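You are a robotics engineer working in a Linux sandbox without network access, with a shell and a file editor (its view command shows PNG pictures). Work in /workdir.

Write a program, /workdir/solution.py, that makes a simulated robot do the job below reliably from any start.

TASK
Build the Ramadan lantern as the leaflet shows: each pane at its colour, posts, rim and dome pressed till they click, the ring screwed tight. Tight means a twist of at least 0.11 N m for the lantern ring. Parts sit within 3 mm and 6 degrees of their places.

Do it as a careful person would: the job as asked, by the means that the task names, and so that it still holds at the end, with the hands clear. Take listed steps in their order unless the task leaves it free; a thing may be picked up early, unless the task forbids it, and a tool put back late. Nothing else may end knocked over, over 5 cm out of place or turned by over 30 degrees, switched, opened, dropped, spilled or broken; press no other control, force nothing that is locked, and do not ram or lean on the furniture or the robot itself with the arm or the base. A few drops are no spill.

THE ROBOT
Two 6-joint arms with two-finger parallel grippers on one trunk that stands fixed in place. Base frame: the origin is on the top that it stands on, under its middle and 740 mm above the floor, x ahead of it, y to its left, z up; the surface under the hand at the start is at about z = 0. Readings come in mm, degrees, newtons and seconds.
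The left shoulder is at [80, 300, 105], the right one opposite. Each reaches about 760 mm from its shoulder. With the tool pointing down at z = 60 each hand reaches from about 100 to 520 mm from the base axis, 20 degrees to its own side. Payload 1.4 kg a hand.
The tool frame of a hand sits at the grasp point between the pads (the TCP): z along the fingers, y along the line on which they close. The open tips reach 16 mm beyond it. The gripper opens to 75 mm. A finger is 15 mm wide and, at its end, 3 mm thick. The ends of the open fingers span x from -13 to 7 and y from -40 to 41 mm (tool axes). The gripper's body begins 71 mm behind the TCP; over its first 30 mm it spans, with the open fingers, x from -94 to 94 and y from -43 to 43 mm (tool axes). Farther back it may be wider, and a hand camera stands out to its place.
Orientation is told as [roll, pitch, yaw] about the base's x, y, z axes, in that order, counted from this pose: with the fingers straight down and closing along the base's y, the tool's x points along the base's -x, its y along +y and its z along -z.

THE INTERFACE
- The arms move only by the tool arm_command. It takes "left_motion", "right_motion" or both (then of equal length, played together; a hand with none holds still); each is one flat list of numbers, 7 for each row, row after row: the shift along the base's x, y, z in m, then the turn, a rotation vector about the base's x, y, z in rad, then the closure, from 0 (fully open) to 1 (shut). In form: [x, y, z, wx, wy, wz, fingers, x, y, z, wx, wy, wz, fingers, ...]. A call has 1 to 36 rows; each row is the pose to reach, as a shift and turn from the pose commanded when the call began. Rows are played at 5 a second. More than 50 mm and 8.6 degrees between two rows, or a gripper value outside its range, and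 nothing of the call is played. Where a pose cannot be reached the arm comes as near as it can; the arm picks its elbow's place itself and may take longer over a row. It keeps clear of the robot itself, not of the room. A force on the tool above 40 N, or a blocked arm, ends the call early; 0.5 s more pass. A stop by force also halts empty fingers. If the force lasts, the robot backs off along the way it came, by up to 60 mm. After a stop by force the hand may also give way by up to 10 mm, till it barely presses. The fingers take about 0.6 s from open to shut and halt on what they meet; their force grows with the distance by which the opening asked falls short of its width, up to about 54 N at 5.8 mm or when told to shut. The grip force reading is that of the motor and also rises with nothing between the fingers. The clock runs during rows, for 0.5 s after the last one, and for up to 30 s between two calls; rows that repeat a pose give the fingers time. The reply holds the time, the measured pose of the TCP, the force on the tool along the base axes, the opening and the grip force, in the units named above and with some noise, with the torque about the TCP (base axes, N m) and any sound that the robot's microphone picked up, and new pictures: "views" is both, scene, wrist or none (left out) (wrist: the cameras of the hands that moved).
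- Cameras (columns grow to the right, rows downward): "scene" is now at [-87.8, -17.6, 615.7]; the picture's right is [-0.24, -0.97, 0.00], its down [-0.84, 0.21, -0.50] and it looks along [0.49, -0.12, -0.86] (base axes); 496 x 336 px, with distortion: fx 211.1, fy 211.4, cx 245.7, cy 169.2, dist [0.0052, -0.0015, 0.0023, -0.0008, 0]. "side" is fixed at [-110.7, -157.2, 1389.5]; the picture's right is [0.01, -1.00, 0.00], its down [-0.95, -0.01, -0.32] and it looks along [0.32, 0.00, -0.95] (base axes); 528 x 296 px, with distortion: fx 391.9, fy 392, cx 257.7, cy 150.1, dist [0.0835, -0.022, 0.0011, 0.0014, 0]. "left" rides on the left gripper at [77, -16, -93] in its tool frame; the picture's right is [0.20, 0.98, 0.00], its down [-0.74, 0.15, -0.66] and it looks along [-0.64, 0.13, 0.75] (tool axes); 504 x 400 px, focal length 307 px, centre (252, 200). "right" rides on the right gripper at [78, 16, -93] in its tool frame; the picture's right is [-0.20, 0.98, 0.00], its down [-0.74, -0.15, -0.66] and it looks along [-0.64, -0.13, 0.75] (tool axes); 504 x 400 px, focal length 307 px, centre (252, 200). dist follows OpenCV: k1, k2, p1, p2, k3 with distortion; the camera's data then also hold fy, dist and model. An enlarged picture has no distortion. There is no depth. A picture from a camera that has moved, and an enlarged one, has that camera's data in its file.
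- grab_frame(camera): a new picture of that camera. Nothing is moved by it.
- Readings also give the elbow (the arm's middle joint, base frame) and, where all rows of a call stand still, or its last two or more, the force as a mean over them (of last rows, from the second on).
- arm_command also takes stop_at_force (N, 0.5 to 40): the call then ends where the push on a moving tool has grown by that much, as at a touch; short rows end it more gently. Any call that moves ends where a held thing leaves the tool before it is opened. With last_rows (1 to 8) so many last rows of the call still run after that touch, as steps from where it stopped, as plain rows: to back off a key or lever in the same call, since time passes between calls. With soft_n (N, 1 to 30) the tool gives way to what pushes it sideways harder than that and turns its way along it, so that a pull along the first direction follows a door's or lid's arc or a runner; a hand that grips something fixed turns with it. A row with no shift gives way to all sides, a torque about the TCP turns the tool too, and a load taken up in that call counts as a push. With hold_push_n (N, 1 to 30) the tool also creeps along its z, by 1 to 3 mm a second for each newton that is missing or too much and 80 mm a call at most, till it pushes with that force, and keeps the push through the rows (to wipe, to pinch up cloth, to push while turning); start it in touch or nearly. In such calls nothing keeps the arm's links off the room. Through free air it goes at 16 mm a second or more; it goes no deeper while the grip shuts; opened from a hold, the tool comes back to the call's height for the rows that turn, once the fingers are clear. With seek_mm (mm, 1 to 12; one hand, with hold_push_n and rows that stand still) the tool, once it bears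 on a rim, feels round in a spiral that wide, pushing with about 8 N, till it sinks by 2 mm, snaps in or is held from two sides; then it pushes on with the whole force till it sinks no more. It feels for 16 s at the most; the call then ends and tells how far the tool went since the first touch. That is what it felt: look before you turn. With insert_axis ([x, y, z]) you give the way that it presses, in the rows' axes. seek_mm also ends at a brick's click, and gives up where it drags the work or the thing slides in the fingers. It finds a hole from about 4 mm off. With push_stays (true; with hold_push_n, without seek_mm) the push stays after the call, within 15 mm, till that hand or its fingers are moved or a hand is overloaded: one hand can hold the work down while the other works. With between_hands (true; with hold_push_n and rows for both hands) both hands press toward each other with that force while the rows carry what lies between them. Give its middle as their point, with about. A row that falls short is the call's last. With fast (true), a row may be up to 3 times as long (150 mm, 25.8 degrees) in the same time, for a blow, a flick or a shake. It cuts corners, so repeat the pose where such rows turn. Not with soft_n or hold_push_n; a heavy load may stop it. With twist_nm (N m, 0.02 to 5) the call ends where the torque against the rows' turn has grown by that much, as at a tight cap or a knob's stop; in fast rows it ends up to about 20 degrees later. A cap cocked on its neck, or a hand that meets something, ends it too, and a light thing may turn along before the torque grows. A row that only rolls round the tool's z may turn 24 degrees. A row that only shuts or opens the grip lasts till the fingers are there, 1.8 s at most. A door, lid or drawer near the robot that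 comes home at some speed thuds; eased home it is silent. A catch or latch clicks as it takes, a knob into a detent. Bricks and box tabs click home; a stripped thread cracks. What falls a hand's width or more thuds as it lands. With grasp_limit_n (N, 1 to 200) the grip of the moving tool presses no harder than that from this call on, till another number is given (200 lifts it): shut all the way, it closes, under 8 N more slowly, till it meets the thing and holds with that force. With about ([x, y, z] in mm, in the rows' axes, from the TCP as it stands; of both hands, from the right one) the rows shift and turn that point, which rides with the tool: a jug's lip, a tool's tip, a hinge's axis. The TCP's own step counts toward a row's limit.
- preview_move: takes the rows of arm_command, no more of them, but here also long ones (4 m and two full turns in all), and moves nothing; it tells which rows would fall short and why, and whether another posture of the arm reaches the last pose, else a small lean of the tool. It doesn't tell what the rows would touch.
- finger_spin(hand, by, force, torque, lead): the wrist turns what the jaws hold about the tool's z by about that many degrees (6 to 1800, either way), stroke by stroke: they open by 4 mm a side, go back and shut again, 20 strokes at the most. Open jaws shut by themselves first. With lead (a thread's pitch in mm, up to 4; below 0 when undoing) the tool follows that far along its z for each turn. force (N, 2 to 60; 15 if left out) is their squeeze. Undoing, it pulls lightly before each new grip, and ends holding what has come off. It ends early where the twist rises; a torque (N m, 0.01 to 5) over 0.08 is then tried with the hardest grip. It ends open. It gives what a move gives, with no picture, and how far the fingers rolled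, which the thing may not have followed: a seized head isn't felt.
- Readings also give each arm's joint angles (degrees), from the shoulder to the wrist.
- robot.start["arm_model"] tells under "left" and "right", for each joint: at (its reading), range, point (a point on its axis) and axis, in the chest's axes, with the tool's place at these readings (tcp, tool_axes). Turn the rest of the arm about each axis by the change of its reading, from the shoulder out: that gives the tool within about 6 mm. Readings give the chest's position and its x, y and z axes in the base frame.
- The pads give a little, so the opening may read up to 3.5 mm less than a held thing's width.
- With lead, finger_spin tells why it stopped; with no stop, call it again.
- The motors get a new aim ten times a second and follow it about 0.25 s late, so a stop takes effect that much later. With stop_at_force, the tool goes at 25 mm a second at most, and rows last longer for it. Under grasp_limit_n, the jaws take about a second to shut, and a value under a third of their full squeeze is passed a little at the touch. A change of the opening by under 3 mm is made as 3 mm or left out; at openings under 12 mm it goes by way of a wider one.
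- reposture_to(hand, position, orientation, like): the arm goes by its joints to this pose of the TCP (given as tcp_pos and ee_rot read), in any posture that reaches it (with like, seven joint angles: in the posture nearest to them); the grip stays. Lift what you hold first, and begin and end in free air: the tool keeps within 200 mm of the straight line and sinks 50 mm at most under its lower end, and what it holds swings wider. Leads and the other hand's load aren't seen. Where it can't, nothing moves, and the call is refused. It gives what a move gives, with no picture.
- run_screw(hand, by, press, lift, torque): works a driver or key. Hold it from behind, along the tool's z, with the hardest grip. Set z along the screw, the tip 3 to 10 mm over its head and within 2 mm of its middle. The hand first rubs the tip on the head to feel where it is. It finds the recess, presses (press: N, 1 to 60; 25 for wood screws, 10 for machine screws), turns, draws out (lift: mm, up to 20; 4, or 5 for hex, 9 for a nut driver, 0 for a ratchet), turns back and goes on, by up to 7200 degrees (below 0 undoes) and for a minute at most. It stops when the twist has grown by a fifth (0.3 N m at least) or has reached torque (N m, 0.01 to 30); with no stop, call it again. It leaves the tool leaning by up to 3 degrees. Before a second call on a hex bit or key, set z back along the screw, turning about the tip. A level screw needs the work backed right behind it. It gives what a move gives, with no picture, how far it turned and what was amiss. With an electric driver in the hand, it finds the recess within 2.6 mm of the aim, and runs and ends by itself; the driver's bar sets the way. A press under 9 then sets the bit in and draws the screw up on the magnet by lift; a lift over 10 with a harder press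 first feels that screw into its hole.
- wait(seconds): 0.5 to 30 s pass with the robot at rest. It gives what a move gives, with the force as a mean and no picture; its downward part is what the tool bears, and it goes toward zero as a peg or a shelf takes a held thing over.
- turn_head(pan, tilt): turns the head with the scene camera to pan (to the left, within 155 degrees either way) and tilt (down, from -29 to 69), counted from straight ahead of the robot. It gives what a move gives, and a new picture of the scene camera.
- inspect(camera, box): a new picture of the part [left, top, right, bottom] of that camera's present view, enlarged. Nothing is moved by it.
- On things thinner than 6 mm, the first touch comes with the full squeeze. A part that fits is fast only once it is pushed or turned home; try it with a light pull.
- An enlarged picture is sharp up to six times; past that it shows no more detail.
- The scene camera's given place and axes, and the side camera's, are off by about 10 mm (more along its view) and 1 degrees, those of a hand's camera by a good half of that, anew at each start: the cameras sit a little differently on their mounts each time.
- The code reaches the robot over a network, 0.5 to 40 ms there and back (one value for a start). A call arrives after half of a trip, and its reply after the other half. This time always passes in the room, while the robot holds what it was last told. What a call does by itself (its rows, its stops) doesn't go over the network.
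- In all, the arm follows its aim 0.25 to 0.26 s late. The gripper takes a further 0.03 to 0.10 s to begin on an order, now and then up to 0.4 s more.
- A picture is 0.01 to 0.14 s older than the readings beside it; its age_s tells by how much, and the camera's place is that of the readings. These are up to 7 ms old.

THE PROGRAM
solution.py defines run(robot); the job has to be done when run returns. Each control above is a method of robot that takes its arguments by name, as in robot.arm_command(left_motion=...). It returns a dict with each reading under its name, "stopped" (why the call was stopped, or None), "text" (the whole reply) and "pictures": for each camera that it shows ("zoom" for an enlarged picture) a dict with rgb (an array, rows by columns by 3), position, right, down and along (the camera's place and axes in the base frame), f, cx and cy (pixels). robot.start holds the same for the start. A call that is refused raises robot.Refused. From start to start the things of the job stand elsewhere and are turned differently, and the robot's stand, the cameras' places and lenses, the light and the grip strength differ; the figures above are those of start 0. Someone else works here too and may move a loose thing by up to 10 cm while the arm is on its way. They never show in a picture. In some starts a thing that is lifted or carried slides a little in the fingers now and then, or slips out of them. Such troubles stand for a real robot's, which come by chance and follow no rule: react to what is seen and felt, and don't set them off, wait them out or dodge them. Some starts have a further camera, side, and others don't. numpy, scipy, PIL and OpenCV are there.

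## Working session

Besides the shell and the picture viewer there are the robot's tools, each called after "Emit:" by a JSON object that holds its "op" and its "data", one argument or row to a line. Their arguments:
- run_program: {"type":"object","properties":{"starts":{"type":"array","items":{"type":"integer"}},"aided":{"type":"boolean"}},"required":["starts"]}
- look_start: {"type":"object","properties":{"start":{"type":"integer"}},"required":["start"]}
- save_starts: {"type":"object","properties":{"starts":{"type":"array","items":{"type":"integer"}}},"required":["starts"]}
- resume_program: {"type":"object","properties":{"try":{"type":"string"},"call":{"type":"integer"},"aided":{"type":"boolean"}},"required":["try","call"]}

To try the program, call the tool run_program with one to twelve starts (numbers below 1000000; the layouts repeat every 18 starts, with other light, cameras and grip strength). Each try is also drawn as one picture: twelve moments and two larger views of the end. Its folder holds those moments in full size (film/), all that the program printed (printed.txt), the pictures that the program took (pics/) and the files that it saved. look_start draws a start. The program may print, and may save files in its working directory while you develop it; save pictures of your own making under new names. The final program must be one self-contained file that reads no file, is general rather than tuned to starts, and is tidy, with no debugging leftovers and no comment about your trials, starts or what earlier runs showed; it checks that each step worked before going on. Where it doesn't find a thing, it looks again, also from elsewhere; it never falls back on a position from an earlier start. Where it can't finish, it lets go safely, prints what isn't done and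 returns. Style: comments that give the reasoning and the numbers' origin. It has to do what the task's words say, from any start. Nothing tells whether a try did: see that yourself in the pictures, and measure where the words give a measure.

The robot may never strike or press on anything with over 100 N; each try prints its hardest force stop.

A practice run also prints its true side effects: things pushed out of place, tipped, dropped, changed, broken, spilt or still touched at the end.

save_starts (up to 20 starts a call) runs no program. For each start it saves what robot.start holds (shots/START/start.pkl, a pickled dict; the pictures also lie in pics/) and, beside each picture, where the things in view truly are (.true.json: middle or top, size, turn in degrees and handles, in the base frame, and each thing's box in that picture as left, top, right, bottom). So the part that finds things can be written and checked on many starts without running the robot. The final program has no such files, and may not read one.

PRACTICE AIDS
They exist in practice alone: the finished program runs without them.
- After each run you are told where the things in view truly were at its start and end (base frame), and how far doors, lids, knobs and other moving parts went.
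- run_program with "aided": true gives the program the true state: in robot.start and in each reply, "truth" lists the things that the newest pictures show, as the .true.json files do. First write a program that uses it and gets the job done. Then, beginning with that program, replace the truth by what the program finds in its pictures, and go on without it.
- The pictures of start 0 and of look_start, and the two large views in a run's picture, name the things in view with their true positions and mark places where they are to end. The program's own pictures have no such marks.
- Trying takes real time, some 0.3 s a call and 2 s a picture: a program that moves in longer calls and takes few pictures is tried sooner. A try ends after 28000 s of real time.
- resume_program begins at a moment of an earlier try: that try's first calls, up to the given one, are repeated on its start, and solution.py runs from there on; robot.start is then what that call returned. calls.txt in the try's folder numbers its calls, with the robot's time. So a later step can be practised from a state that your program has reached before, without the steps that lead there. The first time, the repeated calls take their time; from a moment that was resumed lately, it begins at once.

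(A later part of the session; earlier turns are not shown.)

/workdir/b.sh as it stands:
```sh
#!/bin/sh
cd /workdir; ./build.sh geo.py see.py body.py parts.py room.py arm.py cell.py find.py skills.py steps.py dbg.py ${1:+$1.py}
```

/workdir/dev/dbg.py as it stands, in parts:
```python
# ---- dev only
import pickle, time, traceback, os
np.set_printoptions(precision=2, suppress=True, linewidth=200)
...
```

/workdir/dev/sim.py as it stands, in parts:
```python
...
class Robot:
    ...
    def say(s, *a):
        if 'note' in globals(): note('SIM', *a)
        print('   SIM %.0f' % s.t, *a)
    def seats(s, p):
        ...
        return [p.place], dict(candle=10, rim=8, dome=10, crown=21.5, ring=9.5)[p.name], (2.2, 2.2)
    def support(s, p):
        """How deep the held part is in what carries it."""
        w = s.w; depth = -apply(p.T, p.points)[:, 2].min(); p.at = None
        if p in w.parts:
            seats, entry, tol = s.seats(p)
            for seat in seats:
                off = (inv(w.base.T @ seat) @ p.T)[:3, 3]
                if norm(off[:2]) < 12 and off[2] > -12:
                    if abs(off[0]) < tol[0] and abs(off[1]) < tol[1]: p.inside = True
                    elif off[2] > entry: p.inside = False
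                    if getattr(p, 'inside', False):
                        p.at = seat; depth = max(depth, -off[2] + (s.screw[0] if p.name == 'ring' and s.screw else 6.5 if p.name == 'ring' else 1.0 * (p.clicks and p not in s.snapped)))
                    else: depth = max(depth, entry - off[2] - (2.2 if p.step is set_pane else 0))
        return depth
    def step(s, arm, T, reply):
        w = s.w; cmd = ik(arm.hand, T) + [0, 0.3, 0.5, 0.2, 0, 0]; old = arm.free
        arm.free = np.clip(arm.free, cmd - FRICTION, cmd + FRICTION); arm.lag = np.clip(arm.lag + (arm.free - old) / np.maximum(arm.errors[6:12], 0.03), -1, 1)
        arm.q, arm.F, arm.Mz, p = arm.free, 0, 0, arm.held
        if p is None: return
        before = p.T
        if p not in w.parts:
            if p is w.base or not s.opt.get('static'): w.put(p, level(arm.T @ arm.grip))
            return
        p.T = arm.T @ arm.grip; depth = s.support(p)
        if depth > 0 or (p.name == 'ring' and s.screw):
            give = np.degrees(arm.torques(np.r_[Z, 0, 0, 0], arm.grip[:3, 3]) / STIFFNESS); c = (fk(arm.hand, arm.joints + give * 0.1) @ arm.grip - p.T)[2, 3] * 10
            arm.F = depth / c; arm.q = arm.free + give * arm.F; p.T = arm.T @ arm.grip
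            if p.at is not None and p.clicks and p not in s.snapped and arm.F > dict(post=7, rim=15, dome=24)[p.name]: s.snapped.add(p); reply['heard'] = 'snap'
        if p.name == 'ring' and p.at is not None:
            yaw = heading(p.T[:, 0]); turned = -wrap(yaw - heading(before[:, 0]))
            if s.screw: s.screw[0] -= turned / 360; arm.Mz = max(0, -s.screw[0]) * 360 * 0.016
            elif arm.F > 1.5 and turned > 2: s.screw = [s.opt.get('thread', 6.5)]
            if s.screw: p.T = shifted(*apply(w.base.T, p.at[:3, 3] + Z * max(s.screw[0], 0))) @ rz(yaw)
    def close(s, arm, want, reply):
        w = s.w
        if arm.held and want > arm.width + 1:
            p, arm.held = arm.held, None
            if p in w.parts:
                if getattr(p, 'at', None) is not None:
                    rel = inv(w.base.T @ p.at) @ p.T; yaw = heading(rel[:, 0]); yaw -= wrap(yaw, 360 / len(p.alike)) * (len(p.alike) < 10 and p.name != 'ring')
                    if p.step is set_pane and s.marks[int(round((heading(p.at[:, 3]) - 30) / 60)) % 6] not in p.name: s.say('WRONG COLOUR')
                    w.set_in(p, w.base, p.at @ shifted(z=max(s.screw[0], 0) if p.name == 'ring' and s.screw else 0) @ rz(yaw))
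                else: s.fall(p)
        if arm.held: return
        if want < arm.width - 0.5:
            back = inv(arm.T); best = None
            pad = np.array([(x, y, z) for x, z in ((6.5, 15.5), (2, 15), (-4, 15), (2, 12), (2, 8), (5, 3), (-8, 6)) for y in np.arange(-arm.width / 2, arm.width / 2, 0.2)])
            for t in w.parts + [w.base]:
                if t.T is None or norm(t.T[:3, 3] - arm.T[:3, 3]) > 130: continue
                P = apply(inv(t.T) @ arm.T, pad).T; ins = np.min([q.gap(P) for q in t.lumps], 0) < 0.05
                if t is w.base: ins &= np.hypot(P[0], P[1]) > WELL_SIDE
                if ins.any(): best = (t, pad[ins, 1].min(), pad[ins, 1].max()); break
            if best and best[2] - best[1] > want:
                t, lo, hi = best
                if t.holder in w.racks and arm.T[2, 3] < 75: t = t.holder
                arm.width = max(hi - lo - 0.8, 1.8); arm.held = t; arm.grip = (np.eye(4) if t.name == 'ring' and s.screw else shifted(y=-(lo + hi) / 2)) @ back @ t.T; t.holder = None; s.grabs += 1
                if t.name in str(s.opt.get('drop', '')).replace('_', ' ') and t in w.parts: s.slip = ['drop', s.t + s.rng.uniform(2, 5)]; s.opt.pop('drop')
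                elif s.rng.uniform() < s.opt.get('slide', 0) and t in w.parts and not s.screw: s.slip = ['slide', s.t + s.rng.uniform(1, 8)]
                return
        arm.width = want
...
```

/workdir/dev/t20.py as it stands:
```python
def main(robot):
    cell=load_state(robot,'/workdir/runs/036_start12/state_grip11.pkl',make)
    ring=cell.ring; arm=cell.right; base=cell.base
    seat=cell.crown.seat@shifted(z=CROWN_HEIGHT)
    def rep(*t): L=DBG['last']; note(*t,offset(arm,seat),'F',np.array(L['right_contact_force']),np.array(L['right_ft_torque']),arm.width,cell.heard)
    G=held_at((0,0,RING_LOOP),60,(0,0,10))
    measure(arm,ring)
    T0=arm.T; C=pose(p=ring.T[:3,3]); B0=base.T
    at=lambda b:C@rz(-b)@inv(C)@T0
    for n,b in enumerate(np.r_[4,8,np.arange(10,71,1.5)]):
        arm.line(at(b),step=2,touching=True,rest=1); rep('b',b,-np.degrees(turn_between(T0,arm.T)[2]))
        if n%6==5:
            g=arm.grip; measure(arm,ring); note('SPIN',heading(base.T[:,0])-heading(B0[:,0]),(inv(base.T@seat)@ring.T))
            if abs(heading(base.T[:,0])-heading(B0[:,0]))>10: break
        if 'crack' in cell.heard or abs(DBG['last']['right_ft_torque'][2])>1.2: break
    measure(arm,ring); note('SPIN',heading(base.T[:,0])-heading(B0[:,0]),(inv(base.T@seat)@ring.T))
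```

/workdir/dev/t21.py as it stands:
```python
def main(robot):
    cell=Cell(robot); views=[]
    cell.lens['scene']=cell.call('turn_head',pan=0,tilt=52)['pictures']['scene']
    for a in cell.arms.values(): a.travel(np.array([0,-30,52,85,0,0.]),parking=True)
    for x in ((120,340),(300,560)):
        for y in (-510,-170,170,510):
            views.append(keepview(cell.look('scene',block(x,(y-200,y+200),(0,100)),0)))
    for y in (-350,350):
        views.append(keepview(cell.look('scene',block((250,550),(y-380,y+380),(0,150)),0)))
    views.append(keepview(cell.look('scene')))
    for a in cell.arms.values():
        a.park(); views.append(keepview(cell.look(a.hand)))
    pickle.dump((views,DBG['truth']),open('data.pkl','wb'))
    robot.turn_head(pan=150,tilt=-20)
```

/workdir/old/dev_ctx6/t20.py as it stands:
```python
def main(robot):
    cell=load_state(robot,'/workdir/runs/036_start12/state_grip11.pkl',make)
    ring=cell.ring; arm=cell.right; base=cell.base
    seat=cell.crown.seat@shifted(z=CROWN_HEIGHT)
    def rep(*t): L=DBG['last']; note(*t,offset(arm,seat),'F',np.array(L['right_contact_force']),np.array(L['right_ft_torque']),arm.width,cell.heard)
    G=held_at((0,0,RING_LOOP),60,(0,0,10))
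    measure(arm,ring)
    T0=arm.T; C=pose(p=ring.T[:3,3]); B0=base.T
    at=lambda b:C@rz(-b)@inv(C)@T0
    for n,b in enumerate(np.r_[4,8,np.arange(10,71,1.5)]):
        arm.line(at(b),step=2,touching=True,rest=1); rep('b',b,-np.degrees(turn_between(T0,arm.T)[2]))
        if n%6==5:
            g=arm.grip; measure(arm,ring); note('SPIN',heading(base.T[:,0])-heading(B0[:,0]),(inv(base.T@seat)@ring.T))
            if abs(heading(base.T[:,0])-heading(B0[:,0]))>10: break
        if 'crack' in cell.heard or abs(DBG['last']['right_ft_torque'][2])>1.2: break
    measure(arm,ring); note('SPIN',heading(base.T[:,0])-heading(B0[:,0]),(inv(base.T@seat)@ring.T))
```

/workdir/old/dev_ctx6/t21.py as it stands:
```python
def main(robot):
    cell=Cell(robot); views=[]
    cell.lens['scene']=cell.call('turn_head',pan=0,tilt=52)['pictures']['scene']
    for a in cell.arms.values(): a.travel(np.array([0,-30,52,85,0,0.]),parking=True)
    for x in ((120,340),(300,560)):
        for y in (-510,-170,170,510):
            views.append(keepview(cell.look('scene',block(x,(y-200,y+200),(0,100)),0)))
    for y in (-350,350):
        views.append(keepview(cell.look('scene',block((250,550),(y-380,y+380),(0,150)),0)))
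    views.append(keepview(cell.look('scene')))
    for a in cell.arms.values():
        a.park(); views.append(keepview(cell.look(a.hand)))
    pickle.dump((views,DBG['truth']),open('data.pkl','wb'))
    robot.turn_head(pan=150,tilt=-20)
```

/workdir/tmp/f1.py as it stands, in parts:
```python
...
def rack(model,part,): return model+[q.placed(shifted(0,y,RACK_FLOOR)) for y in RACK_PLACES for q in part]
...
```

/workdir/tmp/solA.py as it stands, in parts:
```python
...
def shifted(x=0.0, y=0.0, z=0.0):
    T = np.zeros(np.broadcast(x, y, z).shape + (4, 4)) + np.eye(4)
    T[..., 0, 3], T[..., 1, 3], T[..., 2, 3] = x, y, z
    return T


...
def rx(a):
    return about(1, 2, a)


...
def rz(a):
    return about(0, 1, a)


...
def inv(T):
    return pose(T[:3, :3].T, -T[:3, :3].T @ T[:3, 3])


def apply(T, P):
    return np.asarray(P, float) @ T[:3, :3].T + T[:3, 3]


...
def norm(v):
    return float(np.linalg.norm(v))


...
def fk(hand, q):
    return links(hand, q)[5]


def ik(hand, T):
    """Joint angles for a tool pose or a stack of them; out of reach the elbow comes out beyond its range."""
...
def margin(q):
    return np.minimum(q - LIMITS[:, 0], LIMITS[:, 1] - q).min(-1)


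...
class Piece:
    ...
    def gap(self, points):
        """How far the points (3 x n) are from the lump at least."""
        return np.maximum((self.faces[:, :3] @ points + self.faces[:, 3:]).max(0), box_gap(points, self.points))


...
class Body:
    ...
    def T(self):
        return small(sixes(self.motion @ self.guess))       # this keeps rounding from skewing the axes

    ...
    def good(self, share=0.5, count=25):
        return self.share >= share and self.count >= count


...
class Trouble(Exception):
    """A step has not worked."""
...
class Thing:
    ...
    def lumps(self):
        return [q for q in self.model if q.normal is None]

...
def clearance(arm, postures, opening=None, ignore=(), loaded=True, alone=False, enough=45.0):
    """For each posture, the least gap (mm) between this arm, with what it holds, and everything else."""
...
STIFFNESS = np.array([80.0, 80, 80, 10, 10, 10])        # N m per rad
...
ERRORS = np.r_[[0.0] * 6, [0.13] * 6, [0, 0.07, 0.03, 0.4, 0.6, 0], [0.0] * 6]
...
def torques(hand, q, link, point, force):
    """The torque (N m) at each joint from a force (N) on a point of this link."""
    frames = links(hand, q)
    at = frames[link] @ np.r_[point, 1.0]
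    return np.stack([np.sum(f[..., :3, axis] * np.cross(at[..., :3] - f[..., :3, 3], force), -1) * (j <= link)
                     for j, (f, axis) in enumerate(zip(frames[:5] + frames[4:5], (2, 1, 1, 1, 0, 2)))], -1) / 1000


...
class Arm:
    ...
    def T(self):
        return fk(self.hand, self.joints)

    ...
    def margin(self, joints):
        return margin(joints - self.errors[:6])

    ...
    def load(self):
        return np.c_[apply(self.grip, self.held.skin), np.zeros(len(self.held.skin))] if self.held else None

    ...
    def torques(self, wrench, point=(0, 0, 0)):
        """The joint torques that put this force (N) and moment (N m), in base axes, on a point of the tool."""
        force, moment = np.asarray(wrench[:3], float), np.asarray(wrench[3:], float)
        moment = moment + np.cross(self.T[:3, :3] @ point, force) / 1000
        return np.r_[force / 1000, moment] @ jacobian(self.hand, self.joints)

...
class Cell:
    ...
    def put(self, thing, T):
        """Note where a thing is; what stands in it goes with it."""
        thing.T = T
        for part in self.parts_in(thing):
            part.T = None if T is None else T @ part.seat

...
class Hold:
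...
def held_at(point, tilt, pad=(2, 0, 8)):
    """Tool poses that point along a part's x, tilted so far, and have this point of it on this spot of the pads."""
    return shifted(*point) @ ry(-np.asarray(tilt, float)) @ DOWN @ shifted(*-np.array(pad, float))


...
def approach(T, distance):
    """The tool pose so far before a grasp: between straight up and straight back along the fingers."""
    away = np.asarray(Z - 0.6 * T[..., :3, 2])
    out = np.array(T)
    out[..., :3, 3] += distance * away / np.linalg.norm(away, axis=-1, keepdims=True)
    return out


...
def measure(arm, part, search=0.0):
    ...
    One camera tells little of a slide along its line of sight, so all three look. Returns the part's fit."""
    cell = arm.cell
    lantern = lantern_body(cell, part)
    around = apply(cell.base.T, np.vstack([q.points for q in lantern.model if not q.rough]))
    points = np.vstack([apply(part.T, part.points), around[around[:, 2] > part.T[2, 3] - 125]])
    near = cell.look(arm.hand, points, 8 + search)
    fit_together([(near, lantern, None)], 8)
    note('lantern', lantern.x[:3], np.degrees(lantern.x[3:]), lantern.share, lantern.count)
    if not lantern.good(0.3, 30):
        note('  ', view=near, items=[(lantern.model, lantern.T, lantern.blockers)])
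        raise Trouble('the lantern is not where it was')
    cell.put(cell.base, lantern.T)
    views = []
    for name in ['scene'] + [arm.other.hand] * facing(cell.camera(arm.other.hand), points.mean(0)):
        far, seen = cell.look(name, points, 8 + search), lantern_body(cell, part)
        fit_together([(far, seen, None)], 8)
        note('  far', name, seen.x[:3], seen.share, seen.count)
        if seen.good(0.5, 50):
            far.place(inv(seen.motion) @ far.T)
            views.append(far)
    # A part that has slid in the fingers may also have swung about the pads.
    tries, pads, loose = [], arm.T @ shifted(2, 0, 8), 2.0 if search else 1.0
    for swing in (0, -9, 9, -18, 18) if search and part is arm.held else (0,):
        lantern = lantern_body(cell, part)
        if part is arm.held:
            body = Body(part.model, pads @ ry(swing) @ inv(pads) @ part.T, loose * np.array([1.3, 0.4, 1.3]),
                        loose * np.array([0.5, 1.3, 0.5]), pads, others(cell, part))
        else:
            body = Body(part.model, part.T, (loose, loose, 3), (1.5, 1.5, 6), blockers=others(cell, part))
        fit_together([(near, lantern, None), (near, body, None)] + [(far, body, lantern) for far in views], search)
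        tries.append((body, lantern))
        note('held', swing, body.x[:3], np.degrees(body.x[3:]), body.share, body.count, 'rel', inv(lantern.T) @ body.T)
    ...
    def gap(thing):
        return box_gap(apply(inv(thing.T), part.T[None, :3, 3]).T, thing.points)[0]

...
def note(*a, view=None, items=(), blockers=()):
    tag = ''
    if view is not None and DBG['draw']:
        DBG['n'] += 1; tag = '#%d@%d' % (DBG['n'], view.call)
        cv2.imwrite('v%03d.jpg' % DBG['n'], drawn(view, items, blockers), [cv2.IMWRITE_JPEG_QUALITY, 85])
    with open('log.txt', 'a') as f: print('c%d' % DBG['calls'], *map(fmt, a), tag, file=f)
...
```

```bash
cd /workdir && sed -n 290,316p simruns/3_1/log.txt | cut -c1-200; sed -n 379,408p simruns/3_1/log.txt | cut -c1-200; grep " lantern " simruns/3_1/log.txt | grep -v TROUBLE| awk '{print $(NF-1), $NF}' | tr '\n' ';'
```

```text
c270 ===== set_part red pane 0 317.00 
c271 see scene base [234.9 44.4 -0.1 0.1 -0 -116.7] [0.01 -0.02 -0.19 0.11 -0.06 -0.07] 0.97 234 
c272 see scene rim [230.3 259 -0.7 -0 0.1 94.6] [0.17 -0.42 -0.7 -0.04 0.05 -0.] 0.96 288 
c273 see scene dome [166.1 -161.2 -0.1 -0 -0.1 -32.1] [0.21 -0.09 -0.08 -0.02 -0.14 0.01] 0.86 291 
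c274 see scene crown [351.8 -250 0 0 -0 -32.1] [0.02 -0.07 0.04 0.01 -0.03 -0.63] 0.51 18 
c275 see scene ring [265 -303.3 13.4 -102 -0 -140.] [0.04 -0.05 -0.03 -0.01 -0.01 -0.02] 0.88 252 
c275 grasp red pane 39.27 left [-1.6 0 98.1 180 25 180.] [23.8 24.2 80.6 54.3 -14 -32.2] 
c277 see left red pane [464 457.8 5 0 -0 -11.1] [0.2 0.01 0.14 0.05 0.01 -0.04] 1.00 113 
c279 see left red pane [464 457.8 5 0 -0 -11.] [-0.01 0.07 0.06 0 -0.03 0.01] 1.00 123 
c280 at grasp [-0.17 -0.05 0.04 -0.07 -0.03 -0.04] 
c281 closed 3.00 0 
c282 lifted 3.00 
c283 watch 0 110 [0.47 0.14 -0.87] 1.13 1.00 
c284 lantern [-0.02 -0 -0.09] [-0.01 0.01 -0.02] 0.96 22 
c284    
c284 TROUBLE red pane the lantern is not where it was measure:1596 < bring:1645 < set_pane:1982 < set_part:2210 < guarded:2310 
c284 ===== set_part red pane 1 336.80 
c285 see scene base [235 44.4 -0.2 0.1 -0.1 -116.7] [-0.02 0.03 -0.22 0.07 -0.05 -0.06] 0.97 329 
c286 see scene rim [230.3 259 -0.7 -0 0.1 94.6] [0.18 -0.43 -0.72 -0.04 0.05 -0.] 0.96 288 
c287 see scene dome [166.1 -161.2 -0.1 -0 -0.1 -32.1] [0.21 -0.09 -0.09 -0.01 -0.13 0.01] 0.87 293 
c288 see scene crown [351.8 -250.1 0 0 -0 -32.] [0.02 -0.08 0.04 0.01 -0.03 -0.61] 0.51 18 
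c289 see scene ring [265 -303.3 13.4 -102 -0 -140.] [0.04 -0.06 -0.04 -0.01 -0.02 -0.03] 0.88 252 
c290 watch 0 110 [0.47 0.14 -0.87] 1.14 1.00 
c291 lantern [0.01 -0.02 -0.09] [-0.01 0.01 -0.] 0.95 21 
c291    
c291 TROUBLE red pane the lantern is not where it was measure:1596 < bring:1645 < set_pane:1982 < set_part:2210 < guarded:2310 
c291 ===== set_part red pane 2 337.90 
c344 ===== set_part post 0 390.50 
c345 see scene base [234.9 44.4 -0.1 0.1 -0.1 -116.6] [-0.13 -0.13 -0.73 0.04 -0.07 -0.] 0.95 194 
c346 see scene rim [230.3 259 -0.7 -0 0 94.6] [0.18 -0.43 -0.72 -0.04 0.05 -0.] 0.96 288 
c347 see scene dome [166.1 -161.2 -0.1 -0 -0.1 -32.1] [0.21 -0.09 -0.09 -0.02 -0.13 0.01] 0.86 292 
c348 see scene crown [351.7 -249.9 0.3 -0 -0.1 -31.5] [-0.18 -0.06 0.26 -0 -0.1 -0.07] 0.62 36 
c349 see scene ring [265 -303.2 13.5 -102 -0 -140.] [0.04 -0.12 -0.11 -0.01 0.01 -0.01] 0.87 251 
c349 grasp post 34.38 left [-2.7 0 107.5 180 20 180.] [-29.3 30.9 67.9 61.2 -0.3 -0.8] 
c351 see left post rack [453 139.9 -0.2 -0 -0 180.] [-0.24 -0.14 -0.23 -0.02 -0.02 0.05] 0.99 402 
c351 grasp post 34.38 left [-2.7 0 107.5 180 20 180.] [-29.2 31 67.9 61.2 -0.3 -0.7] 
c353 see left post [452.4 80.1 5.4 -0.1 0.2 -30.] [-0.58 -0.13 0.6 -0.08 0.22 -0.03] 1.00 95 
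c355 see left post [452.6 80.1 5.8 -0.1 0.2 -30.] [0.11 0.11 0.42 0 -0.02 0.] 1.00 111 
c357 at grasp [-0.77 0.3 -1.78 -0.04 -0.06 -0.02] 
c358 closed 7.20 0 
c359 SIM FELL post from 5 [364 67 0.] [0 1 0.] 
c360 TROUBLE post the fingers missed the post take:1502 < grab:1522 < fetch:1959 < set_post:1992 < set_part:2210 < guarded:2310 
c360 ===== set_part post 1 406.10 
c362 see left post rack [453.1 139.8 0.1 0 0 180.] [-0.12 0.09 0.35 0.03 0.07 -0.] 0.89 399 
c364 see left post [453.1 79.8 5.1 0 0 180.] [0 0 0 0 0 0.] 0.00 0 
c375 see scene post [377.4 67.6 -2 1.4 -0.1 8.5] [-2.6 -0 -2 1.4 -0.1 -0.] 0.45 26 
c375 candidate post 0.41 0.45 26 
c376 see scene post [347.9 65.4 -4.8 2 -0.3 9.1] [-3.9 2 -4.8 2 -0.3 0.6] 0.72 33 
c376 candidate post 0.39 0.72 33 
c377 see scene base [235 44.4 -0.3 0.1 -0 -116.6] [-0.17 -0.1 -0.87 -0.01 -0.05 -0.02] 0.97 390 
c378 see scene post [342.9 62.3 -0.3 0.2 -0 9.2] [-1.48 -0.57 -0.33 0.17 -0.03 0.08] 0.35 17 
c379 see scene rim [230.3 259 -0.7 -0 0.1 94.6] [0.18 -0.42 -0.71 -0.04 0.05 -0.] 0.96 288 
c380 see scene dome [166.1 -161.2 -0.1 -0 -0.1 -32.1] [0.2 -0.09 -0.08 -0.02 -0.13 0.01] 0.86 292 
c381 see scene crown [351.7 -250 0.2 -0 -0.1 -31.4] [-0.15 -0.06 0.23 -0 -0.08 0.02] 0.62 36 
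c382 see scene ring [265 -303.3 13.4 -102 -0 -140.] [0.03 -0.06 -0.06 0.01 0.01 -0.02] 0.88 252 
c382 grasp post 36.68 left [0.2 0 107 180 10 180.] [-39.7 22.2 81.2 66.7 0.7 3.7] 
c384 see left post [328.1 62 -0.3 -0 0 9.7] [-16.2 1.4 -0.3 -0 0 0.6] 0.08 8 
0.99 335;1.00 406;1.00 426;1.00 147;0.99 168;1.00 158;0.89 124;0.88 136;0.88 149;0.97 76;1.00 99;0.99 92;0.87 111;0.88 139;0.86 120;0.96 22;0.95 21;0.96 22;0.96 22;1.00 23;0.87 110;0.83 111;0.83 111;
```

```bash
cd /workdir && cat > tmp/sub.py <<'E'
def sub(f,a,b,n=1):
    f='/workdir/dev/'+f; s=open(f).read(); assert s.count(a)==n,(f,a,s.count(a)); open(f,'w').write(s.replace(a,b))
E
python3 - <<'E'
import sys; sys.path.insert(0,'tmp')
from sub import sub
sub('skills.py',"""    if not lantern.good(0.3, 30):
        note('  ', view=near, items=[(lantern.model, lantern.T, lantern.blockers)])
        raise Trouble('the lantern is not where it was')
    cell.put(cell.base, lantern.T)
    views = []
""","""    sure, views = lantern.good(0.3, 30), []
    if sure:
        cell.put(cell.base, lantern.T)
""")
sub('skills.py',"""            views.append(far)
""","""            views.append(far)
    if not sure and not views:
        note('  ', view=near, items=[(lantern.model, lantern.T, lantern.blockers)])
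        raise Trouble('the lantern is not where it was')
""")
sub('sim.py',"""        if depth > 0 or (p.name == 'ring' and s.screw):
            give = np.degrees(arm.torques(np.r_[Z, 0, 0, 0], arm.grip[:3, 3]) / STIFFNESS); c = (fk(arm.hand, arm.joints + give * 0.1) @ arm.grip - p.T)[2, 3] * 10
            arm.F = depth / c; arm.q = arm.free + give * arm.F; p.T = arm.T @ arm.grip
""","""        if depth > 0 or (p.name == 'ring' and s.screw) or p.at is not None and p.deep:
            for _ in range(4):
                give = np.array([np.degrees(arm.torques(np.r_[d, 0, 0, 0], arm.grip[:3, 3]) / STIFFNESS) for d in np.eye(3)]).T
                C = np.array([(fk(arm.hand, arm.joints + g * 0.1) @ arm.grip - p.T)[:3, 3] * 10 for g in give.T]).T
                want = np.r_[0, 0, depth]; on = [2]
                if p.at is not None and p.deep:
                    S = w.base.T @ p.at; off = (inv(S) @ p.T)[:3, 3]; lim = np.array([4.2 if p.step is set_pane else .5, .5]); back = S[:3, :3] @ np.r_[np.clip(off[:2], -lim, lim) - off[:2], 0]
                    want[:2] = back[:2]; on = [0, 1] + [2] * bool(depth + (C[2, :2] @ np.linalg.solve(C[:2, :2], want[:2])) * -1 > -arm.F * 0.5 or (p.name == 'ring' and s.screw))
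                F = np.zeros(3); F[on] = np.linalg.solve(C[np.ix_(on, on)], want[on])
                arm.F += F[2]; arm.q = arm.q + give @ F; p.T = arm.T @ arm.grip; depth = s.support(p)
""")
sub('sim.py',"""                if norm(off[:2]) < 12 and off[2] > -12:
                    if abs(off[0]) < tol[0] and abs(off[1]) < tol[1]: p.inside = True
                    elif off[2] > entry: p.inside = False
                    if getattr(p, 'inside', False):
                        p.at = seat;""","""                if norm(off[:2]) < 12 and off[2] > -12 or getattr(p, 'inside', False) and off[2] < entry and np.allclose(seat, p.last):
                    if abs(off[0]) < tol[0] and abs(off[1]) < tol[1]: p.inside = True; p.last = seat
                    elif off[2] > entry: p.inside = False
                    if getattr(p, 'inside', False):
                        p.deep = off[2] < entry - 1; p.at = seat;""")
sub('sim.py',"ins = np.min([q.gap(P) for q in t.lumps], 0) < 0.05","ins = np.min([q.gap(P) for q in t.lumps[t.name == 'post' and t.T[2, 2] > .9 and arm.width < 10.5:]], 0) < 0.05")
sub('sim.py',"        print('   SIM %.0f' % s.t, *a)","        s.said = getattr(s, 'said', 0) + 1\n        if s.said < 12: print('   SIM %.0f' % s.t, *a)")
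E
./b.sh && cp solution.py tmp/solA.py && export OMP_NUM_THREADS=1 OPENBLAS_NUM_THREADS=1 SOL=/workdir/tmp/solA.py
(timeout 400 python3 dev/sim.py 0 2 skip=13 > tmp/o1.txt 2>&1 &) ; timeout 400 python3 dev/sim.py 3 1 > tmp/o2.txt 2>&1; tail -n 25 tmp/o1.txt tmp/o2.txt | cut -c1-250
```

```text
==> tmp/o1.txt <==
   SIM 225 HIT right green pane -1.6 ball 253 load
   SIM 225 HIT right blue pane -2.0 ball 436 load
   SIM 225 HIT right rim -2.9 ball 389 load
   SIM 227 HIT right post -3.8 ball 403 load
dome: the right arm cannot follow a straight line there
   SIM 232 HIT right green pane -4.8 ball 52 
   SIM 232 HIT right blue pane -2.7 ball 53 
   SIM 232 HIT right rim -6.6 ball 63 
   SIM 232 HIT right base -4.4 ball 375 load
   SIM 233 HIT right post -3.5 ball 41 
   SIM 245 HIT right rim -2.8 ball 389 load
   SIM 246 HIT right blue pane -2.0 ball 434 load
dome: the right arm cannot follow a straight line there
dome: the right arm cannot follow a straight line there
dome: the right arm cannot follow a straight line there
dome: the right arm cannot follow a straight line there
GAVE UP no success with the dome in 5 tries
real 96 sim 333 calls 241 arm 18 pics 8
RESULT 0 2 in base: 14 snapped 1 twist None

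==> tmp/o2.txt <==
base: the base has not come to its site
post: CRASH TypeError('slice indices must be integers or None or have an __index__ method')close:135 < arm_command:170 < call:1027 < _logged:2277 < fingers:980 < take:1497 < grab:1522
CRASH close:135 < arm_command:170 < call:1027 < _logged:2277 < follow:918 < line:967 < recover:1747 TypeError('slice indices must be integers or None or have an __index__ method')
real 113 sim 396 calls 344 arm 21 pics 11
RESULT 3 1 in base: 7 snapped 0 twist None
```

```bash
cd /workdir && sed -i 's/t.lumps\[t.name == .post. and t.T\[2, 2\] > .9 and arm.width < 10.5:\]/t.lumps[int(t.name == "post" and t.T[2, 2] > .9 and arm.width < 10.5):]/' dev/sim.py; grep -v "SIM HIT" simruns/0_2/log.txt | grep -v "    $" | awk '/set_part rim 0/{f=1} f' | grep -v "see \|far\|lantern\|held"| cut -c1-200 | head -30
```

```text
c114 ===== set_part rim 0 162.50 
c119 grasp rim 36.99 left [1.1 36 24.9 180 20 180.] [-3.5 -1.2 129.1 32.1 1.2 3.3] 
c121 grasp rim 37.05 left [1.1 36 24.9 180 20 180.] [-3.5 -1.2 129.1 32.1 1.2 3.3] 
c126 at grasp [-0.02 -0.1 0.02 0.05 -0.03 0.04] 
c127 closed 1.80 0 
c128 lifted 1.80 
c130 watch 0 248 [0.5 0.05 -0.87] 1.62 1.00 
c135 hover 0.45 [0.26 0.27 -0.24 -0.35 0.17 0.21] 
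c136 peck [0 0.] 4.73 [-0 0 -4.6 0.1 -0 -0.1] [0 0 0.] 
c137 press 10 False [-0.26 -0.51 0.65 -0.03 -0.58 -0.09] [0 0 8.7] 1.80 
c138   TEXT [] 
c138 press 17 True [0.67 -0.65 0.83 -0.45 -1.24 0.19] [0 0 16.6] 1.80 
c143 LEFT rim [0.53 0.18 -0.3 0.16 0.3 0.17] 0.93 326 
c143 ===== set_part dome 0 195.00 
c147 grasp dome 38.10 right [-5.1 -1.8 80.7 -180 30 -160.] [-17.5 -22.8 133.8 49.9 -23.6 -49.2] 
c149 grasp dome 38.10 right [-5.1 -1.8 80.7 -180 30 -160.] [-17.5 -22.9 133.9 49.9 -23.6 -49.2] 
c154 at grasp [-0.02 0.15 0.03 -0.07 -0.01 -0.] 
c155 closed 23.00 0 
c156 lifted 23.00 
c158 watch 0 25 [0.5 0.05 -0.86] 1.61 1.00 
c163 hover 0.22 [-0.2 -0.01 0.07 -0.1 0.12 -0.01] 
c164 peck [0 0.] 4.54 [-0.3 0.8 -4.5 0.1 0.1 0.1] [0 0 0.] 
c165 press 12 False [0.5 1.3 2.1 0.2 -0.7 0.4] [0 0 11.9] 23.00 
c166 press 20 False [-71.3 -7.1 -50.3 -1.7 16.4 0.3] [0 0 0.] 23.00 
c167 press 27 False [-93.2 -13.8 -87.8 -3.4 23.7 0.9] [0 0 0.] 23.00 
c168 press 34 False [-86.4 -15.1 -103.1 -3.8 23 1.4] [0 0 20.5] 23.00 
c169 TROUBLE dome the right arm cannot follow a straight line there line:966 < pecks:1685 < <genexpr>:2010 < set_dome:2010 < set_part:2211 < guarded:2311 
c169 ===== set_part dome 1 231.10 
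c174 watch 0 25 [0.5 0.05 -0.86] 1.61 1.00 
c179 hover 0.29 [-0.26 0.1 0.06 -0.01 0.05 0.03] 
```

```bash
cd /workdir && python3 - <<'E'
s=open('dev/sim.py').read()
a=s.index("    def support(s, p):"); b=s.index("    def step(s, arm, T, reply):")
s=s[:a]+'''    def support(s, p):
        """A frame, and the box in it to which the held part's origin is kept."""
        w = s.w; p.at = None; big = 1e3
        if p in w.parts:
            seats, entry, tol = s.seats(p)
            for seat in seats:
                S = w.base.T @ seat; off = (inv(S) @ p.T)[:3, 3]
                if norm(off[:2]) < 12 and off[2] > -12:
                    if abs(off[0]) < tol[0] + .5 and abs(off[1]) < tol[1]:
                        p.at = seat; floor = max(s.screw[0], 0) if p.name == 'ring' and s.screw else 6.5 if p.name == 'ring' else 1.0 * (p.clicks and p not in s.snapped)
                        lim = np.array([4.2 if p.step is set_pane else .5, .5]) if off[2] < entry - 1 else np.array([big, big])
                        return S, np.r_[-lim, floor], np.r_[lim, floor if p.name == 'ring' and s.screw else big]
                    return S, np.r_[-big, -big, entry - (2.2 if p.step is set_pane else 0)], np.full(3, big)
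        return np.eye(4), np.r_[-big, -big, p.T[2, 3] - apply(p.T, p.points)[:, 2].min()], np.full(3, big)
'''+s[b:]
a=s.index("        p.T = arm.T @ arm.grip; depth = s.support(p)"); b=s.index("            if p.at is not None and p.clicks and p not in s.snapped")
s=s[:a]+'''        S, lo, hi = s.support(p); arm.q = was
        for _ in range(5):
            J = np.array([arm.torques(np.r_[d, 0, 0, 0], arm.grip[:3, 3]) for d in S[:3, :3].T]); G = np.degrees(J / STIFFNESS); Jm = np.radians(J) * 1000
            loose = apply(inv(S), (arm.T @ arm.grip)[:3, 3]) + Jm @ (arm.free - arm.q); C = Jm @ G.T; F = np.zeros(3)
            for _ in range(40):
                for i in range(3): x = loose[i] + C[i] @ F - C[i, i] * F[i]; F[i] = (np.clip(x, lo[i], hi[i]) - x) / C[i, i]
            arm.q = arm.free + F @ G
            if not F.any(): break
        arm.F = F[2]; p.T = arm.T @ arm.grip
        if True:
'''+s[b:]
s=s.replace("old = arm.free\n","old = arm.free; was = arm.q\n")
open('dev/sim.py','w').write(s)
E
export OMP_NUM_THREADS=1 OPENBLAS_NUM_THREADS=1 SOL=/workdir/tmp/solA.py
(timeout 400 python3 dev/sim.py 0 2 skip=13 > tmp/o1.txt 2>&1 &) ; timeout 400 python3 dev/sim.py 3 1 > tmp/o2.txt 2>&1; tail -n 25 tmp/o1.txt tmp/o2.txt | cut -c1-250
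```

```text
==> tmp/o1.txt <==
solution.py:2273: UserWarning: Gimbal lock detected. Setting third angle to zero since it is not possible to uniquely determine all angles.
  with open('log.txt', 'a') as f: print('c%d' % DBG['calls'], *map(fmt, a), tag, file=f)
   SIM 333 HIT right ring -2.8 ball 51 
ring: the fingers missed the ring
   SIM 345 HIT right ring -2.8 ball 51 
ring: the fingers missed the ring
   SIM 357 HIT right ring -2.7 ball 51 
ring: the fingers missed the ring
   SIM 369 HIT right ring -2.9 ball 51 
ring: the fingers missed the ring
   SIM 380 HIT right ring -2.8 ball 51 
ring: the fingers missed the ring
GAVE UP no success with the ring in 5 tries
real 89 sim 392 calls 279 arm 18 pics 10
RESULT 0 2 in base: 17 snapped 2 twist -35.88

==> tmp/o2.txt <==
solution.py:2273: UserWarning: Gimbal lock detected. Setting third angle to zero since it is not possible to uniquely determine all angles.
base: the base has not come to its site
   SIM 421 HIT left post -1.8 ball 15 
   SIM 746 HIT right ring -2.8 ball 51 
ring: the fingers missed the ring
   SIM 758 HIT right ring -2.6 ball 51 
ring: the fingers missed the ring
   SIM 770 HIT right ring -2.7 ball 51 
ring: the fingers missed the ring
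   SIM 781 HIT right ring -2.6 ball 51 
ring: the fingers missed the ring
   SIM 793 HIT right ring -2.6 ball 51 
ring: the fingers missed the ring
GAVE UP no success with the ring in 5 tries
real 194 sim 805 calls 688 arm 42 pics 23
RESULT 3 1 in base: 17 snapped 8 twist -35.97
```

```bash
cd /workdir && cat simruns/0_2/log.txt | grep -v "    $" | awk '/set_part ring 0/{f=1} f' | grep -v "see \|far\|lantern"| cut -c1-200 | head -40; grep -n "grasp\b\|tilt\|held_at" dev/t19.py dev/t20.py dev/t21.py old/dev_ctx6/*.py | grep -i "32\|loop" | head
```

```text
c197 ===== set_part ring 0 267.30 
c199 grasp ring 23.32 right [-0 -12.5 8.5 -90 90 0.] [-16.8 14.3 115.3 45.4 -10.9 114.9] 
c201 grasp ring 23.04 right [-0 -12.5 8.5 -90 90 0.] [-16.8 14.4 115.2 45.5 -10.9 115.] 
c206 at grasp [0.04 -0.08 -0.08 0.01 0.02 -0.07] 
c207 closed 21.40 0 
c208 lifted 21.40 
c208 range 347.50 85.00 
c210 watch 0 27 [0.58 0.06 -0.81] 1.75 0.75 
c213 held 0 [-0.34 -0.04 0.35] [0.16 0.15 -0.22] 0.89 411 rel [-0.1 0.4 235.4 -0.2 -0.1 27.2] 
c217 held 0 [-0.03 0 -0.04] [-0.1 0.07 0.01] 0.91 402 rel [0 -0.1 226.8 -0.1 0 27.6] 
c217 hover 0.09 [-0.01 -0.07 -0.06 -0.07 0.01 0.07] 
c222 held 0 [-0.03 -0.01 0.09] [-0.08 -0.08 0.02] 0.94 398 rel [0.4 0.3 221.5 0.1 -0.5 27.4] 
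c222 on stud [0.5 0.1 6.6 0.1 -0.5 -0.1] [0 0 2.6] 
c226 turned [0 -0.1 7.7 0.3 0.1 -80.] 
c231 held 0 [0.25 -0.18 0.11] [0.03 -0.45 0.15] 0.93 449 rel [0.3 -0.3 221.1 0.1 -0.7 -52.6] 
c231 pulled 0.14 [0.1 -0.4 6.2 -0.4 -0.6 -80.1] [0 0 -1.35] 
c237 held 0 [0.08 -0.03 -0.39] [-0.09 0.04 -0.17] 0.92 631 rel [0.1 -0.1 221.1 0 0 -52.6] 
c237 LEFT ring [0.12 -0.01 -0.26 0.05 0 0.02] 0.92 631 
c237 range right [67.5 125.] 
c241 held 0 [0.01 -0.06 -0.34] [0.03 -0.08 0.24] 0.95 463 rel [0 -0 221.1 0 -0.1 -52.6] 
c243 stroke 0 6.24 -52.60 19.90 35.20 [0.1 -0.07 -0.12] 
c244    end -0.19 0.03 [0 0 1.71] 35.20 False 
c248 SIM HIT right ring -2.8 ball 51  
c248 stroke 1 6.18 -72.69 89.81 0.00 [-0.09 -0.02 -0.13] 
c249 TROUBLE ring the fingers missed the ring tighten:2123 < set_part:2213 < guarded:2311 
c249 ===== set_part ring 1 333.80 
c249 range right [67.5 125.] 
c253 held 0 [0.1 -0.1 -0.05] [-0.05 -0.14 -0.25] 0.95 435 rel [-0 -0.1 221.1 -0 -0.2 -73.1] 
c255 SIM HIT right ring -2.8 ball 51  
c255 stroke 0 6.19 -73.11 89.39 0.00 [-0.07 -0 -0.2] 
c256 TROUBLE ring the fingers missed the ring tighten:2123 < set_part:2213 < guarded:2311 
c256 ===== set_part ring 2 345.80 
c256 range right [67.5 125.] 
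c260 held 0 [0.04 -0.05 -0.] [-0.03 -0.13 0.09] 0.95 433 rel [-0 -0.1 221.1 -0 -0.2 -73.2] 
c262 SIM HIT right ring -2.7 ball 51  
c262 stroke 0 6.18 -73.18 89.32 0.00 [-0.12 -0.08 0.06] 
c263 TROUBLE ring the fingers missed the ring tighten:2123 < set_part:2213 < guarded:2311 
c263 ===== set_part ring 3 357.80 
c263 range right [67.5 125.] 
c267 held 0 [0.04 -0.04 -0.02] [-0.04 -0.19 -0.07] 0.95 426 rel [-0 -0.1 221.1 -0 -0.2 -73.2] 
dev/t19.py:7:    G=held_at((0,0,RING_LOOP),60,(0,0,10))
dev/t20.py:6:    G=held_at((0,0,RING_LOOP),60,(0,0,10))
old/dev_ctx6/t19.py:7:    G=held_at((0,0,RING_LOOP),60,(0,0,10))
old/dev_ctx6/t20.py:6:    G=held_at((0,0,RING_LOOP),60,(0,0,10))
```

```bash
cd /workdir && sed -i 's/(5, 3), (-8, 6))/(5, 3), (-8, 6), (5, -6), (-2, -5), (-14, 0))/' dev/sim.py && sed -i 's/^import pickle, time, traceback, os/import pickle, time, traceback, os, warnings; warnings.simplefilter("ignore")/' dev/dbg.py && ./b.sh && cp solution.py tmp/solA.py
export OMP_NUM_THREADS=1 OPENBLAS_NUM_THREADS=1 SOL=/workdir/tmp/solA.py
(timeout 400 python3 dev/sim.py 0 2 skip=15 > tmp/o1.txt 2>&1 &) ; timeout 400 python3 dev/sim.py 17 1 skip=0 stop=pane > tmp/o2.txt 2>&1; sleep 45; tail -n 25 tmp/o1.txt tmp/o2.txt | cut -c1-250
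```

```text
==> tmp/o1.txt <==

==> tmp/o2.txt <==
pane rack: no hand can take the candle
pane rack: no hand can take the candle
candle: no success with the pane rack in 2 tries
pane rack: no hand can take the candle
pane rack: no hand can take the candle
candle: no success with the pane rack in 2 tries
pane rack: no hand can take the candle
pane rack: no hand can take the candle
candle: no success with the pane rack in 2 tries
pane rack: no hand can take the candle
pane rack: no hand can take the candle
candle: no success with the pane rack in 2 tries
pane rack: no hand can take the candle
pane rack: no hand can take the candle
candle: no success with the pane rack in 2 tries
SKIPPED candle
ENOUGH
real 58 sim 199 calls 183 arm 5 pics 7
RESULT 17 1 in base: 0 snapped 0 twist None
```

```bash
cd /workdir && cat tmp/o1.txt | cut -c1-200; grep -n "pull\|grasp\|wall\|see scene \(pane\|candle\|post\)" simruns/17_1/log.txt | cut -c1-200 | head -30; python3 - <<'E'
import pickle,numpy as np
L=pickle.load(open('/workdir/tmp/layouts.pkl','rb'))
for k in L:
    l=L[k]; R=l['pane rack']; c=l['candle'][:3,3]
    print(k, l['walls'], 'rack',R[:2,3].round(), round(np.degrees(np.arctan2(R[1,0],R[0,0]))), 'candle', c[:2].round(), 'in rack', (np.linalg.inv(R)@np.r_[c,1])[:2].round(), 'posts', l['post rack'][:2,3].round())
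E
```

```text
4:c13 wall [1 0 0.] 566.00 60.70769 
5:c13 wall [0 1 0.] 446.00 113.603546 
6:c13 wall [-0 -1 -0.] 700.00 37.45399 
24:c49 wall [1 0 0.] 546.00 58.83738 
25:c49 wall [0 1 0.] 428.00 120.0 
26:c49 wall [-0 -1 -0.] 698.00 35.50315 
27:c50 see scene pane rack [448.9 239.7 -0.3 -0 -0 1.] [0.85 -0.3 -0.33 -0 -0 0.01] 1.00 426 
29:c51 see scene post rack [453.3 -60.3 -0.5 0 -0.1 -0.] [-2.7 3.7 -0.5 0 -0.1 0.7] 0.99 377 
39:c56 see scene candle [518 266.7 0 0.1 0.1 23.9] [-2.4 -0.4 0 0.1 0.1 -0.3] 0.69 29 
45:c60 see scene candle [518 266.6 0.1 0 0 23.7] [-0.16 -0.01 0.13 0.03 0.04 -0.19] 0.69 29 
52:c64 grasp rim 38.85 left [4.1 36 24.5 180 10 180.] [-55.3 6.9 119.8 43.3 0.4 2.5] 
54:c66 grasp rim 38.55 left [4.1 36 24.5 180 10 180.] [-55.3 6.9 119.8 43.3 0.4 2.5] 
57:c71 at grasp [-0.11 -0.04 -0.02 0.03 -0.06 0.03] 
65:c86 at grasp [-0.11 -0.14 -0.09 0.01 -0.04 0.07] 
84:c115 see scene candle [518 266.8 0 -0 -0 23.7] [-0.05 0.22 0.01 -0 -0 -0.18] 0.71 24 
89:c119 grasp candle -inf 
91:c121 grasp candle -inf 
92:c121 grasp candle -inf 
94:c123 grasp candle -inf 
95:c123 ===== pull pane rack 0 164.80 
96:c123 pull 28 0 -inf 
97:c123 pull 28 -30 -inf 
98:c123 pull 28 30 -inf 
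99:c123 pull 38 0 -inf 
100:c123 pull 38 -30 -inf 
101:c123 pull 38 30 -inf 
102:c123 TROUBLE pane rack no hand can take the candle pull_rack:1897 < guarded:2311 
103:c123 ===== pull pane rack 1 164.80 
105:c125 pull 28 0 -inf 
106:c125 pull 28 -30 -inf 
0 (np.float64(549.536083544725), np.float64(427.333815686931), np.float64(-695.9819240082626)) rack [479. 203.] -7 candle [269. 176.] in rack [-205.  -52.] posts [453. -60.]
1 (np.float64(542.0606641566438), np.float64(430.40116126612355), np.float64(-695.3996580843154)) rack [453. 243.] 2 candle [433.  89.] in rack [ -25. -153.] posts [453. -60.]
2 (np.float64(547.6695750312182), np.float64(433.4461187305819), np.float64(-693.7800886500398)) rack [472. 198.] -3 candle [375. 224.] in rack [-98.  21.] posts [453. -60.]
3 (np.float64(549.0471961527224), np.float64(627.3926592155943), np.float64(-499.85423843093275)) rack [452. 399.] -11 candle [284. 441.] in rack [-173.    9.] posts [453. 140.]
4 (np.float64(547.2539865453077), np.float64(427.515772848177), np.float64(-697.4834064854326)) rack [478. 204.] 2 candle [408. 395.] in rack [-63. 193.] posts [453. -60.]
7 (np.float64(545.5028546781164), np.float64(429.7277936891308), np.float64(-702.0356218231473)) rack [448. 248.] 0 candle [514. 118.] in rack [  66. -130.] posts [453. -60.]
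8 (np.float64(548.5271523537109), np.float64(475.4848543327598), np.float64(-649.9111873766229)) rack [453. 243.] 0 candle [404. 435.] in rack [-49. 192.] posts [453. -10.]
9 (np.float64(545.54070038606), np.float64(423.1248614620498), np.float64(-677.6071737629421)) rack [458. 224.] 6 candle [452. 387.] in rack [ 11. 163.] posts [453. -60.]
10 (np.float64(548.6502262735721), np.float64(464.88104907718247), np.float64(-619.6016792454583)) rack [444. 270.] 5 candle [515. 198.] in rack [ 65. -78.] posts [448.  -9.]
13 (np.float64(496.7986291853657), np.float64(473.66782487777294), np.float64(-656.97486346821)) rack [376. 258.] -9 candle [310. -28.] in rack [ -20. -293.] posts [443.  -9.]
15 (np.float64(543.8041238631351), np.float64(424.59612148704093), np.float64(-587.6670732291766)) rack [400. 307.] -22 candle [509. 359.] in rack [82. 89.] posts [453. -10.]
17 (np.float64(546.0832962830483), np.float64(429.05902293563173), np.float64(-697.7817558539654)) rack [448. 240.] 1 candle [518. 267.] in rack [70. 26.] posts [453. -60.]
```

```bash
cd /workdir && cat tmp/o1.txt | cut -c1-200; cat > tmp/c1.py <<'E'
import sys; sys.argv=['x']; __name__='m'
exec(open('/workdir/dev/sim.py').read())
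for lay in (7,10,15,17,1,4,8,9):
    r=Robot(lay,1,{}); w=r.w; c=w.parts[0]; rack=w.racks[0]; home=rack.T
    for a in w.arms.values(): a.errors=ERRORS.copy()
    for wl in w.walls: wl.slack=2
    arm=w.left
    for pull in (0,28,40):
        w.put(rack, shifted(-pull)@home); out=[]
        for lean in (0,10,15,20,25):
            best=(-99,)
            for h in (44,):
              for op in (30,):
                tilts=np.array([-20,-10,0,10,20,30,40,50.]); yaws=np.arange(0,360,15)
                for sg in (1,-1):
                    P=shifted(*c.T[:3,3])@rz(yaws)[:,None]@shifted(z=h)@rx(sg*lean)@held_at((0,0,0),tilts)
                    q=ik('left',P); ok=arm.margin(q)>2
                    if ok.any():
                        cl=np.full(ok.shape,-99.); cl[ok]=np.minimum(clearance(arm,q[ok],op,[c],alone=True,enough=12.),clearance(arm,ik('left',approach(P,40))[ok],op,[c],alone=True,enough=12.))
                        i,j=np.unravel_index(cl.argmax(),cl.shape); best=max(best,(round(cl[i,j],1),yaws[i],tilts[j],sg*lean))
            out.append(' '.join('%g'%x for x in best))
        print(lay,pull,' | '.join(out))
E
export OMP_NUM_THREADS=1 OPENBLAS_NUM_THREADS=1; python3 tmp/c1.py
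```

```text
ring: the right arm cannot follow a straight line there
BUILT
real 127 sim 511 calls 334 arm 49 pics 10
RESULT 0 2 in base: 17 snapped 0 twist 0.44
7 0 -4.7 15 50 0 | -5 45 50 -10 | -5 0 50 15 | -0.9 0 50 20 | 2.8 0 50 25
7 28 -0.2 0 50 0 | 2.8 0 50 10 | 3.1 75 40 -15 | 5.3 270 30 20 | 3.4 255 20 25
7 40 2.8 0 50 0 | 2.8 0 50 10 | 4 30 50 -15 | 5.3 270 30 20 | 9.8 90 0 -25
10 0 -12.8 240 -20 0 | -12.2 240 0 10 | -9.6 75 20 -15 | -12.6 255 30 20 | -11.9 15 50 25
10 28 -3.1 240 -20 0 | -2.6 75 50 -10 | -0.1 75 30 -15 | 3.1 90 0 -20 | 2.2 90 -20 -25
10 40 -3.1 240 -20 0 | 0.7 30 50 -10 | 10.1 285 50 15 | 9 285 50 20 | 10 90 0 -25
15 0 -10.3 45 50 0 | -1.1 60 50 -10 | 1.2 75 50 -15 | -1.1 90 40 -20 | -4.4 270 -20 25
15 28 -9.2 45 50 0 | 4 60 50 -10 | 11.6 60 50 -15 | 12 75 50 -20 | 10.7 75 50 -25
15 40 -9.2 45 50 0 | 4 60 50 -10 | 11.6 60 50 -15 | 12 75 50 -20 | 12 75 50 -25
17 0 -14.1 330 50 0 | -11.2 30 50 -10 | -9.8 285 30 15 | -9.1 285 20 20 | -10.6 90 20 -25
17 28 -7.2 345 50 0 | -2.7 300 50 10 | 1.9 75 50 -15 | 4.5 75 30 -20 | 3.4 270 -10 25
17 40 -11.2 240 -20 0 | -2.7 240 -10 10 | 3.9 300 50 15 | 6.6 75 40 -20 | 6.7 270 0 25
1 0 11.9 15 40 0 | 12 210 -20 10 | 12 210 -20 15 | 12 210 -20 20 | 12 210 -20 25
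1 28 11.9 15 40 0 | 12 210 -20 10 | 12 210 -20 15 | 12 210 -20 20 | 12 210 -20 25
1 40 11.9 15 40 0 | 12 210 -20 10 | 12 225 -20 15 | 12 225 -20 20 | 12 225 -20 25
4 0 3.4 90 50 0 | 3.8 90 50 -10 | 10.4 15 50 15 | 11.5 45 50 20 | 12 60 50 25
4 28 -2.7 75 50 0 | 3.8 15 50 10 | 10.4 15 50 15 | 11 15 40 20 | 11.1 15 30 25
4 40 -2.7 75 50 0 | 3.8 15 50 10 | 10.4 15 50 15 | 11 15 40 20 | 10.9 15 30 25
8 0 5.3 75 50 0 | 11.8 15 50 10 | 12 15 40 15 | 12 0 10 20 | 12 0 40 25
8 28 0 60 50 0 | 11.8 15 50 10 | 12 15 40 15 | 12 0 10 20 | 12 15 20 25
8 40 0 60 50 0 | 11.8 15 50 10 | 12 15 40 15 | 12 0 10 20 | 12 0 10 25
9 0 -10 30 50 0 | 0.9 0 20 10 | 0.3 0 50 15 | -6.3 0 50 20 | -12.1 0 50 25
9 28 -9.1 90 40 0 | 0.9 0 20 10 | -1.1 345 10 15 | -4.8 345 40 20 | -9.2 30 30 25
9 40 -9.1 90 40 0 | 0.9 0 20 10 | 0.5 345 20 15 | 0.9 30 30 20 | -1.5 30 30 25
```

```bash
cd /workdir && cat simruns/0_2/log.txt | grep -v "    $" | awk '/stroke 2[3-9]/{f=1} f' | grep -v "see \|far\|lantern"| cut -c1-200 | head -50
```

```text
c304 stroke 23 0.71 -252.54 89.96 4.60 [0 -0.05 -0.04] 
c305    end 0.08 0.03 [0 0 -0.06] 4.60 False 
c309 held 0 [0.15 -0.02 -0.1] [-0.03 0.01 0.68] 0.95 311 rel [0 -0 215.3 -0 -0 18.2] 
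c311 stroke 24 0.42 18.20 90.70 35.40 [-0.1 -0.04 -0.11] 
c312    end 0.04 0.03 [0 0 -0.04] 35.40 False 
c315 stroke 25 0.17 -72.46 90.04 4.60 [-0.1 -0.02 0.05] 
c316   TEXT [] 
c316    end -0.09 0.15 [0 0 -0.05] 4.60 True 
c317 creep 15.91 16.11 0.18 4.60 
c318 creep 14.41 14.49 0.20 4.60 
c319 final 9.48 0.28 4.60 
c320 TROUBLE ring the right arm cannot follow a straight line there line:966 < tighten:2140 < set_part:2213 < guarded:2311 
c320 ===== set_part ring 1 482.40 
c320 range right [70 120.] 
c324 held 0 [-0.31 -0.25 -0.09] [-0.01 -0.09 -0.38] 0.96 514 rel [0.1 -0.2 214.8 -0.1 -0.1 -170.9] 
c326 stroke 0 -0.05 -170.92 79.08 35.00 [-0.07 0.05 -0.23] 
c327   TEXT [] 
c327    end 75.11 0.34 [0 0 -0.01] 35.00 True 
c328 creep 93.61 93.60 0.37 35.00 
c329 creep 92.11 92.08 0.39 35.00 
c330 final 87.11 0.47 35.00 
c332 BUILT 
```

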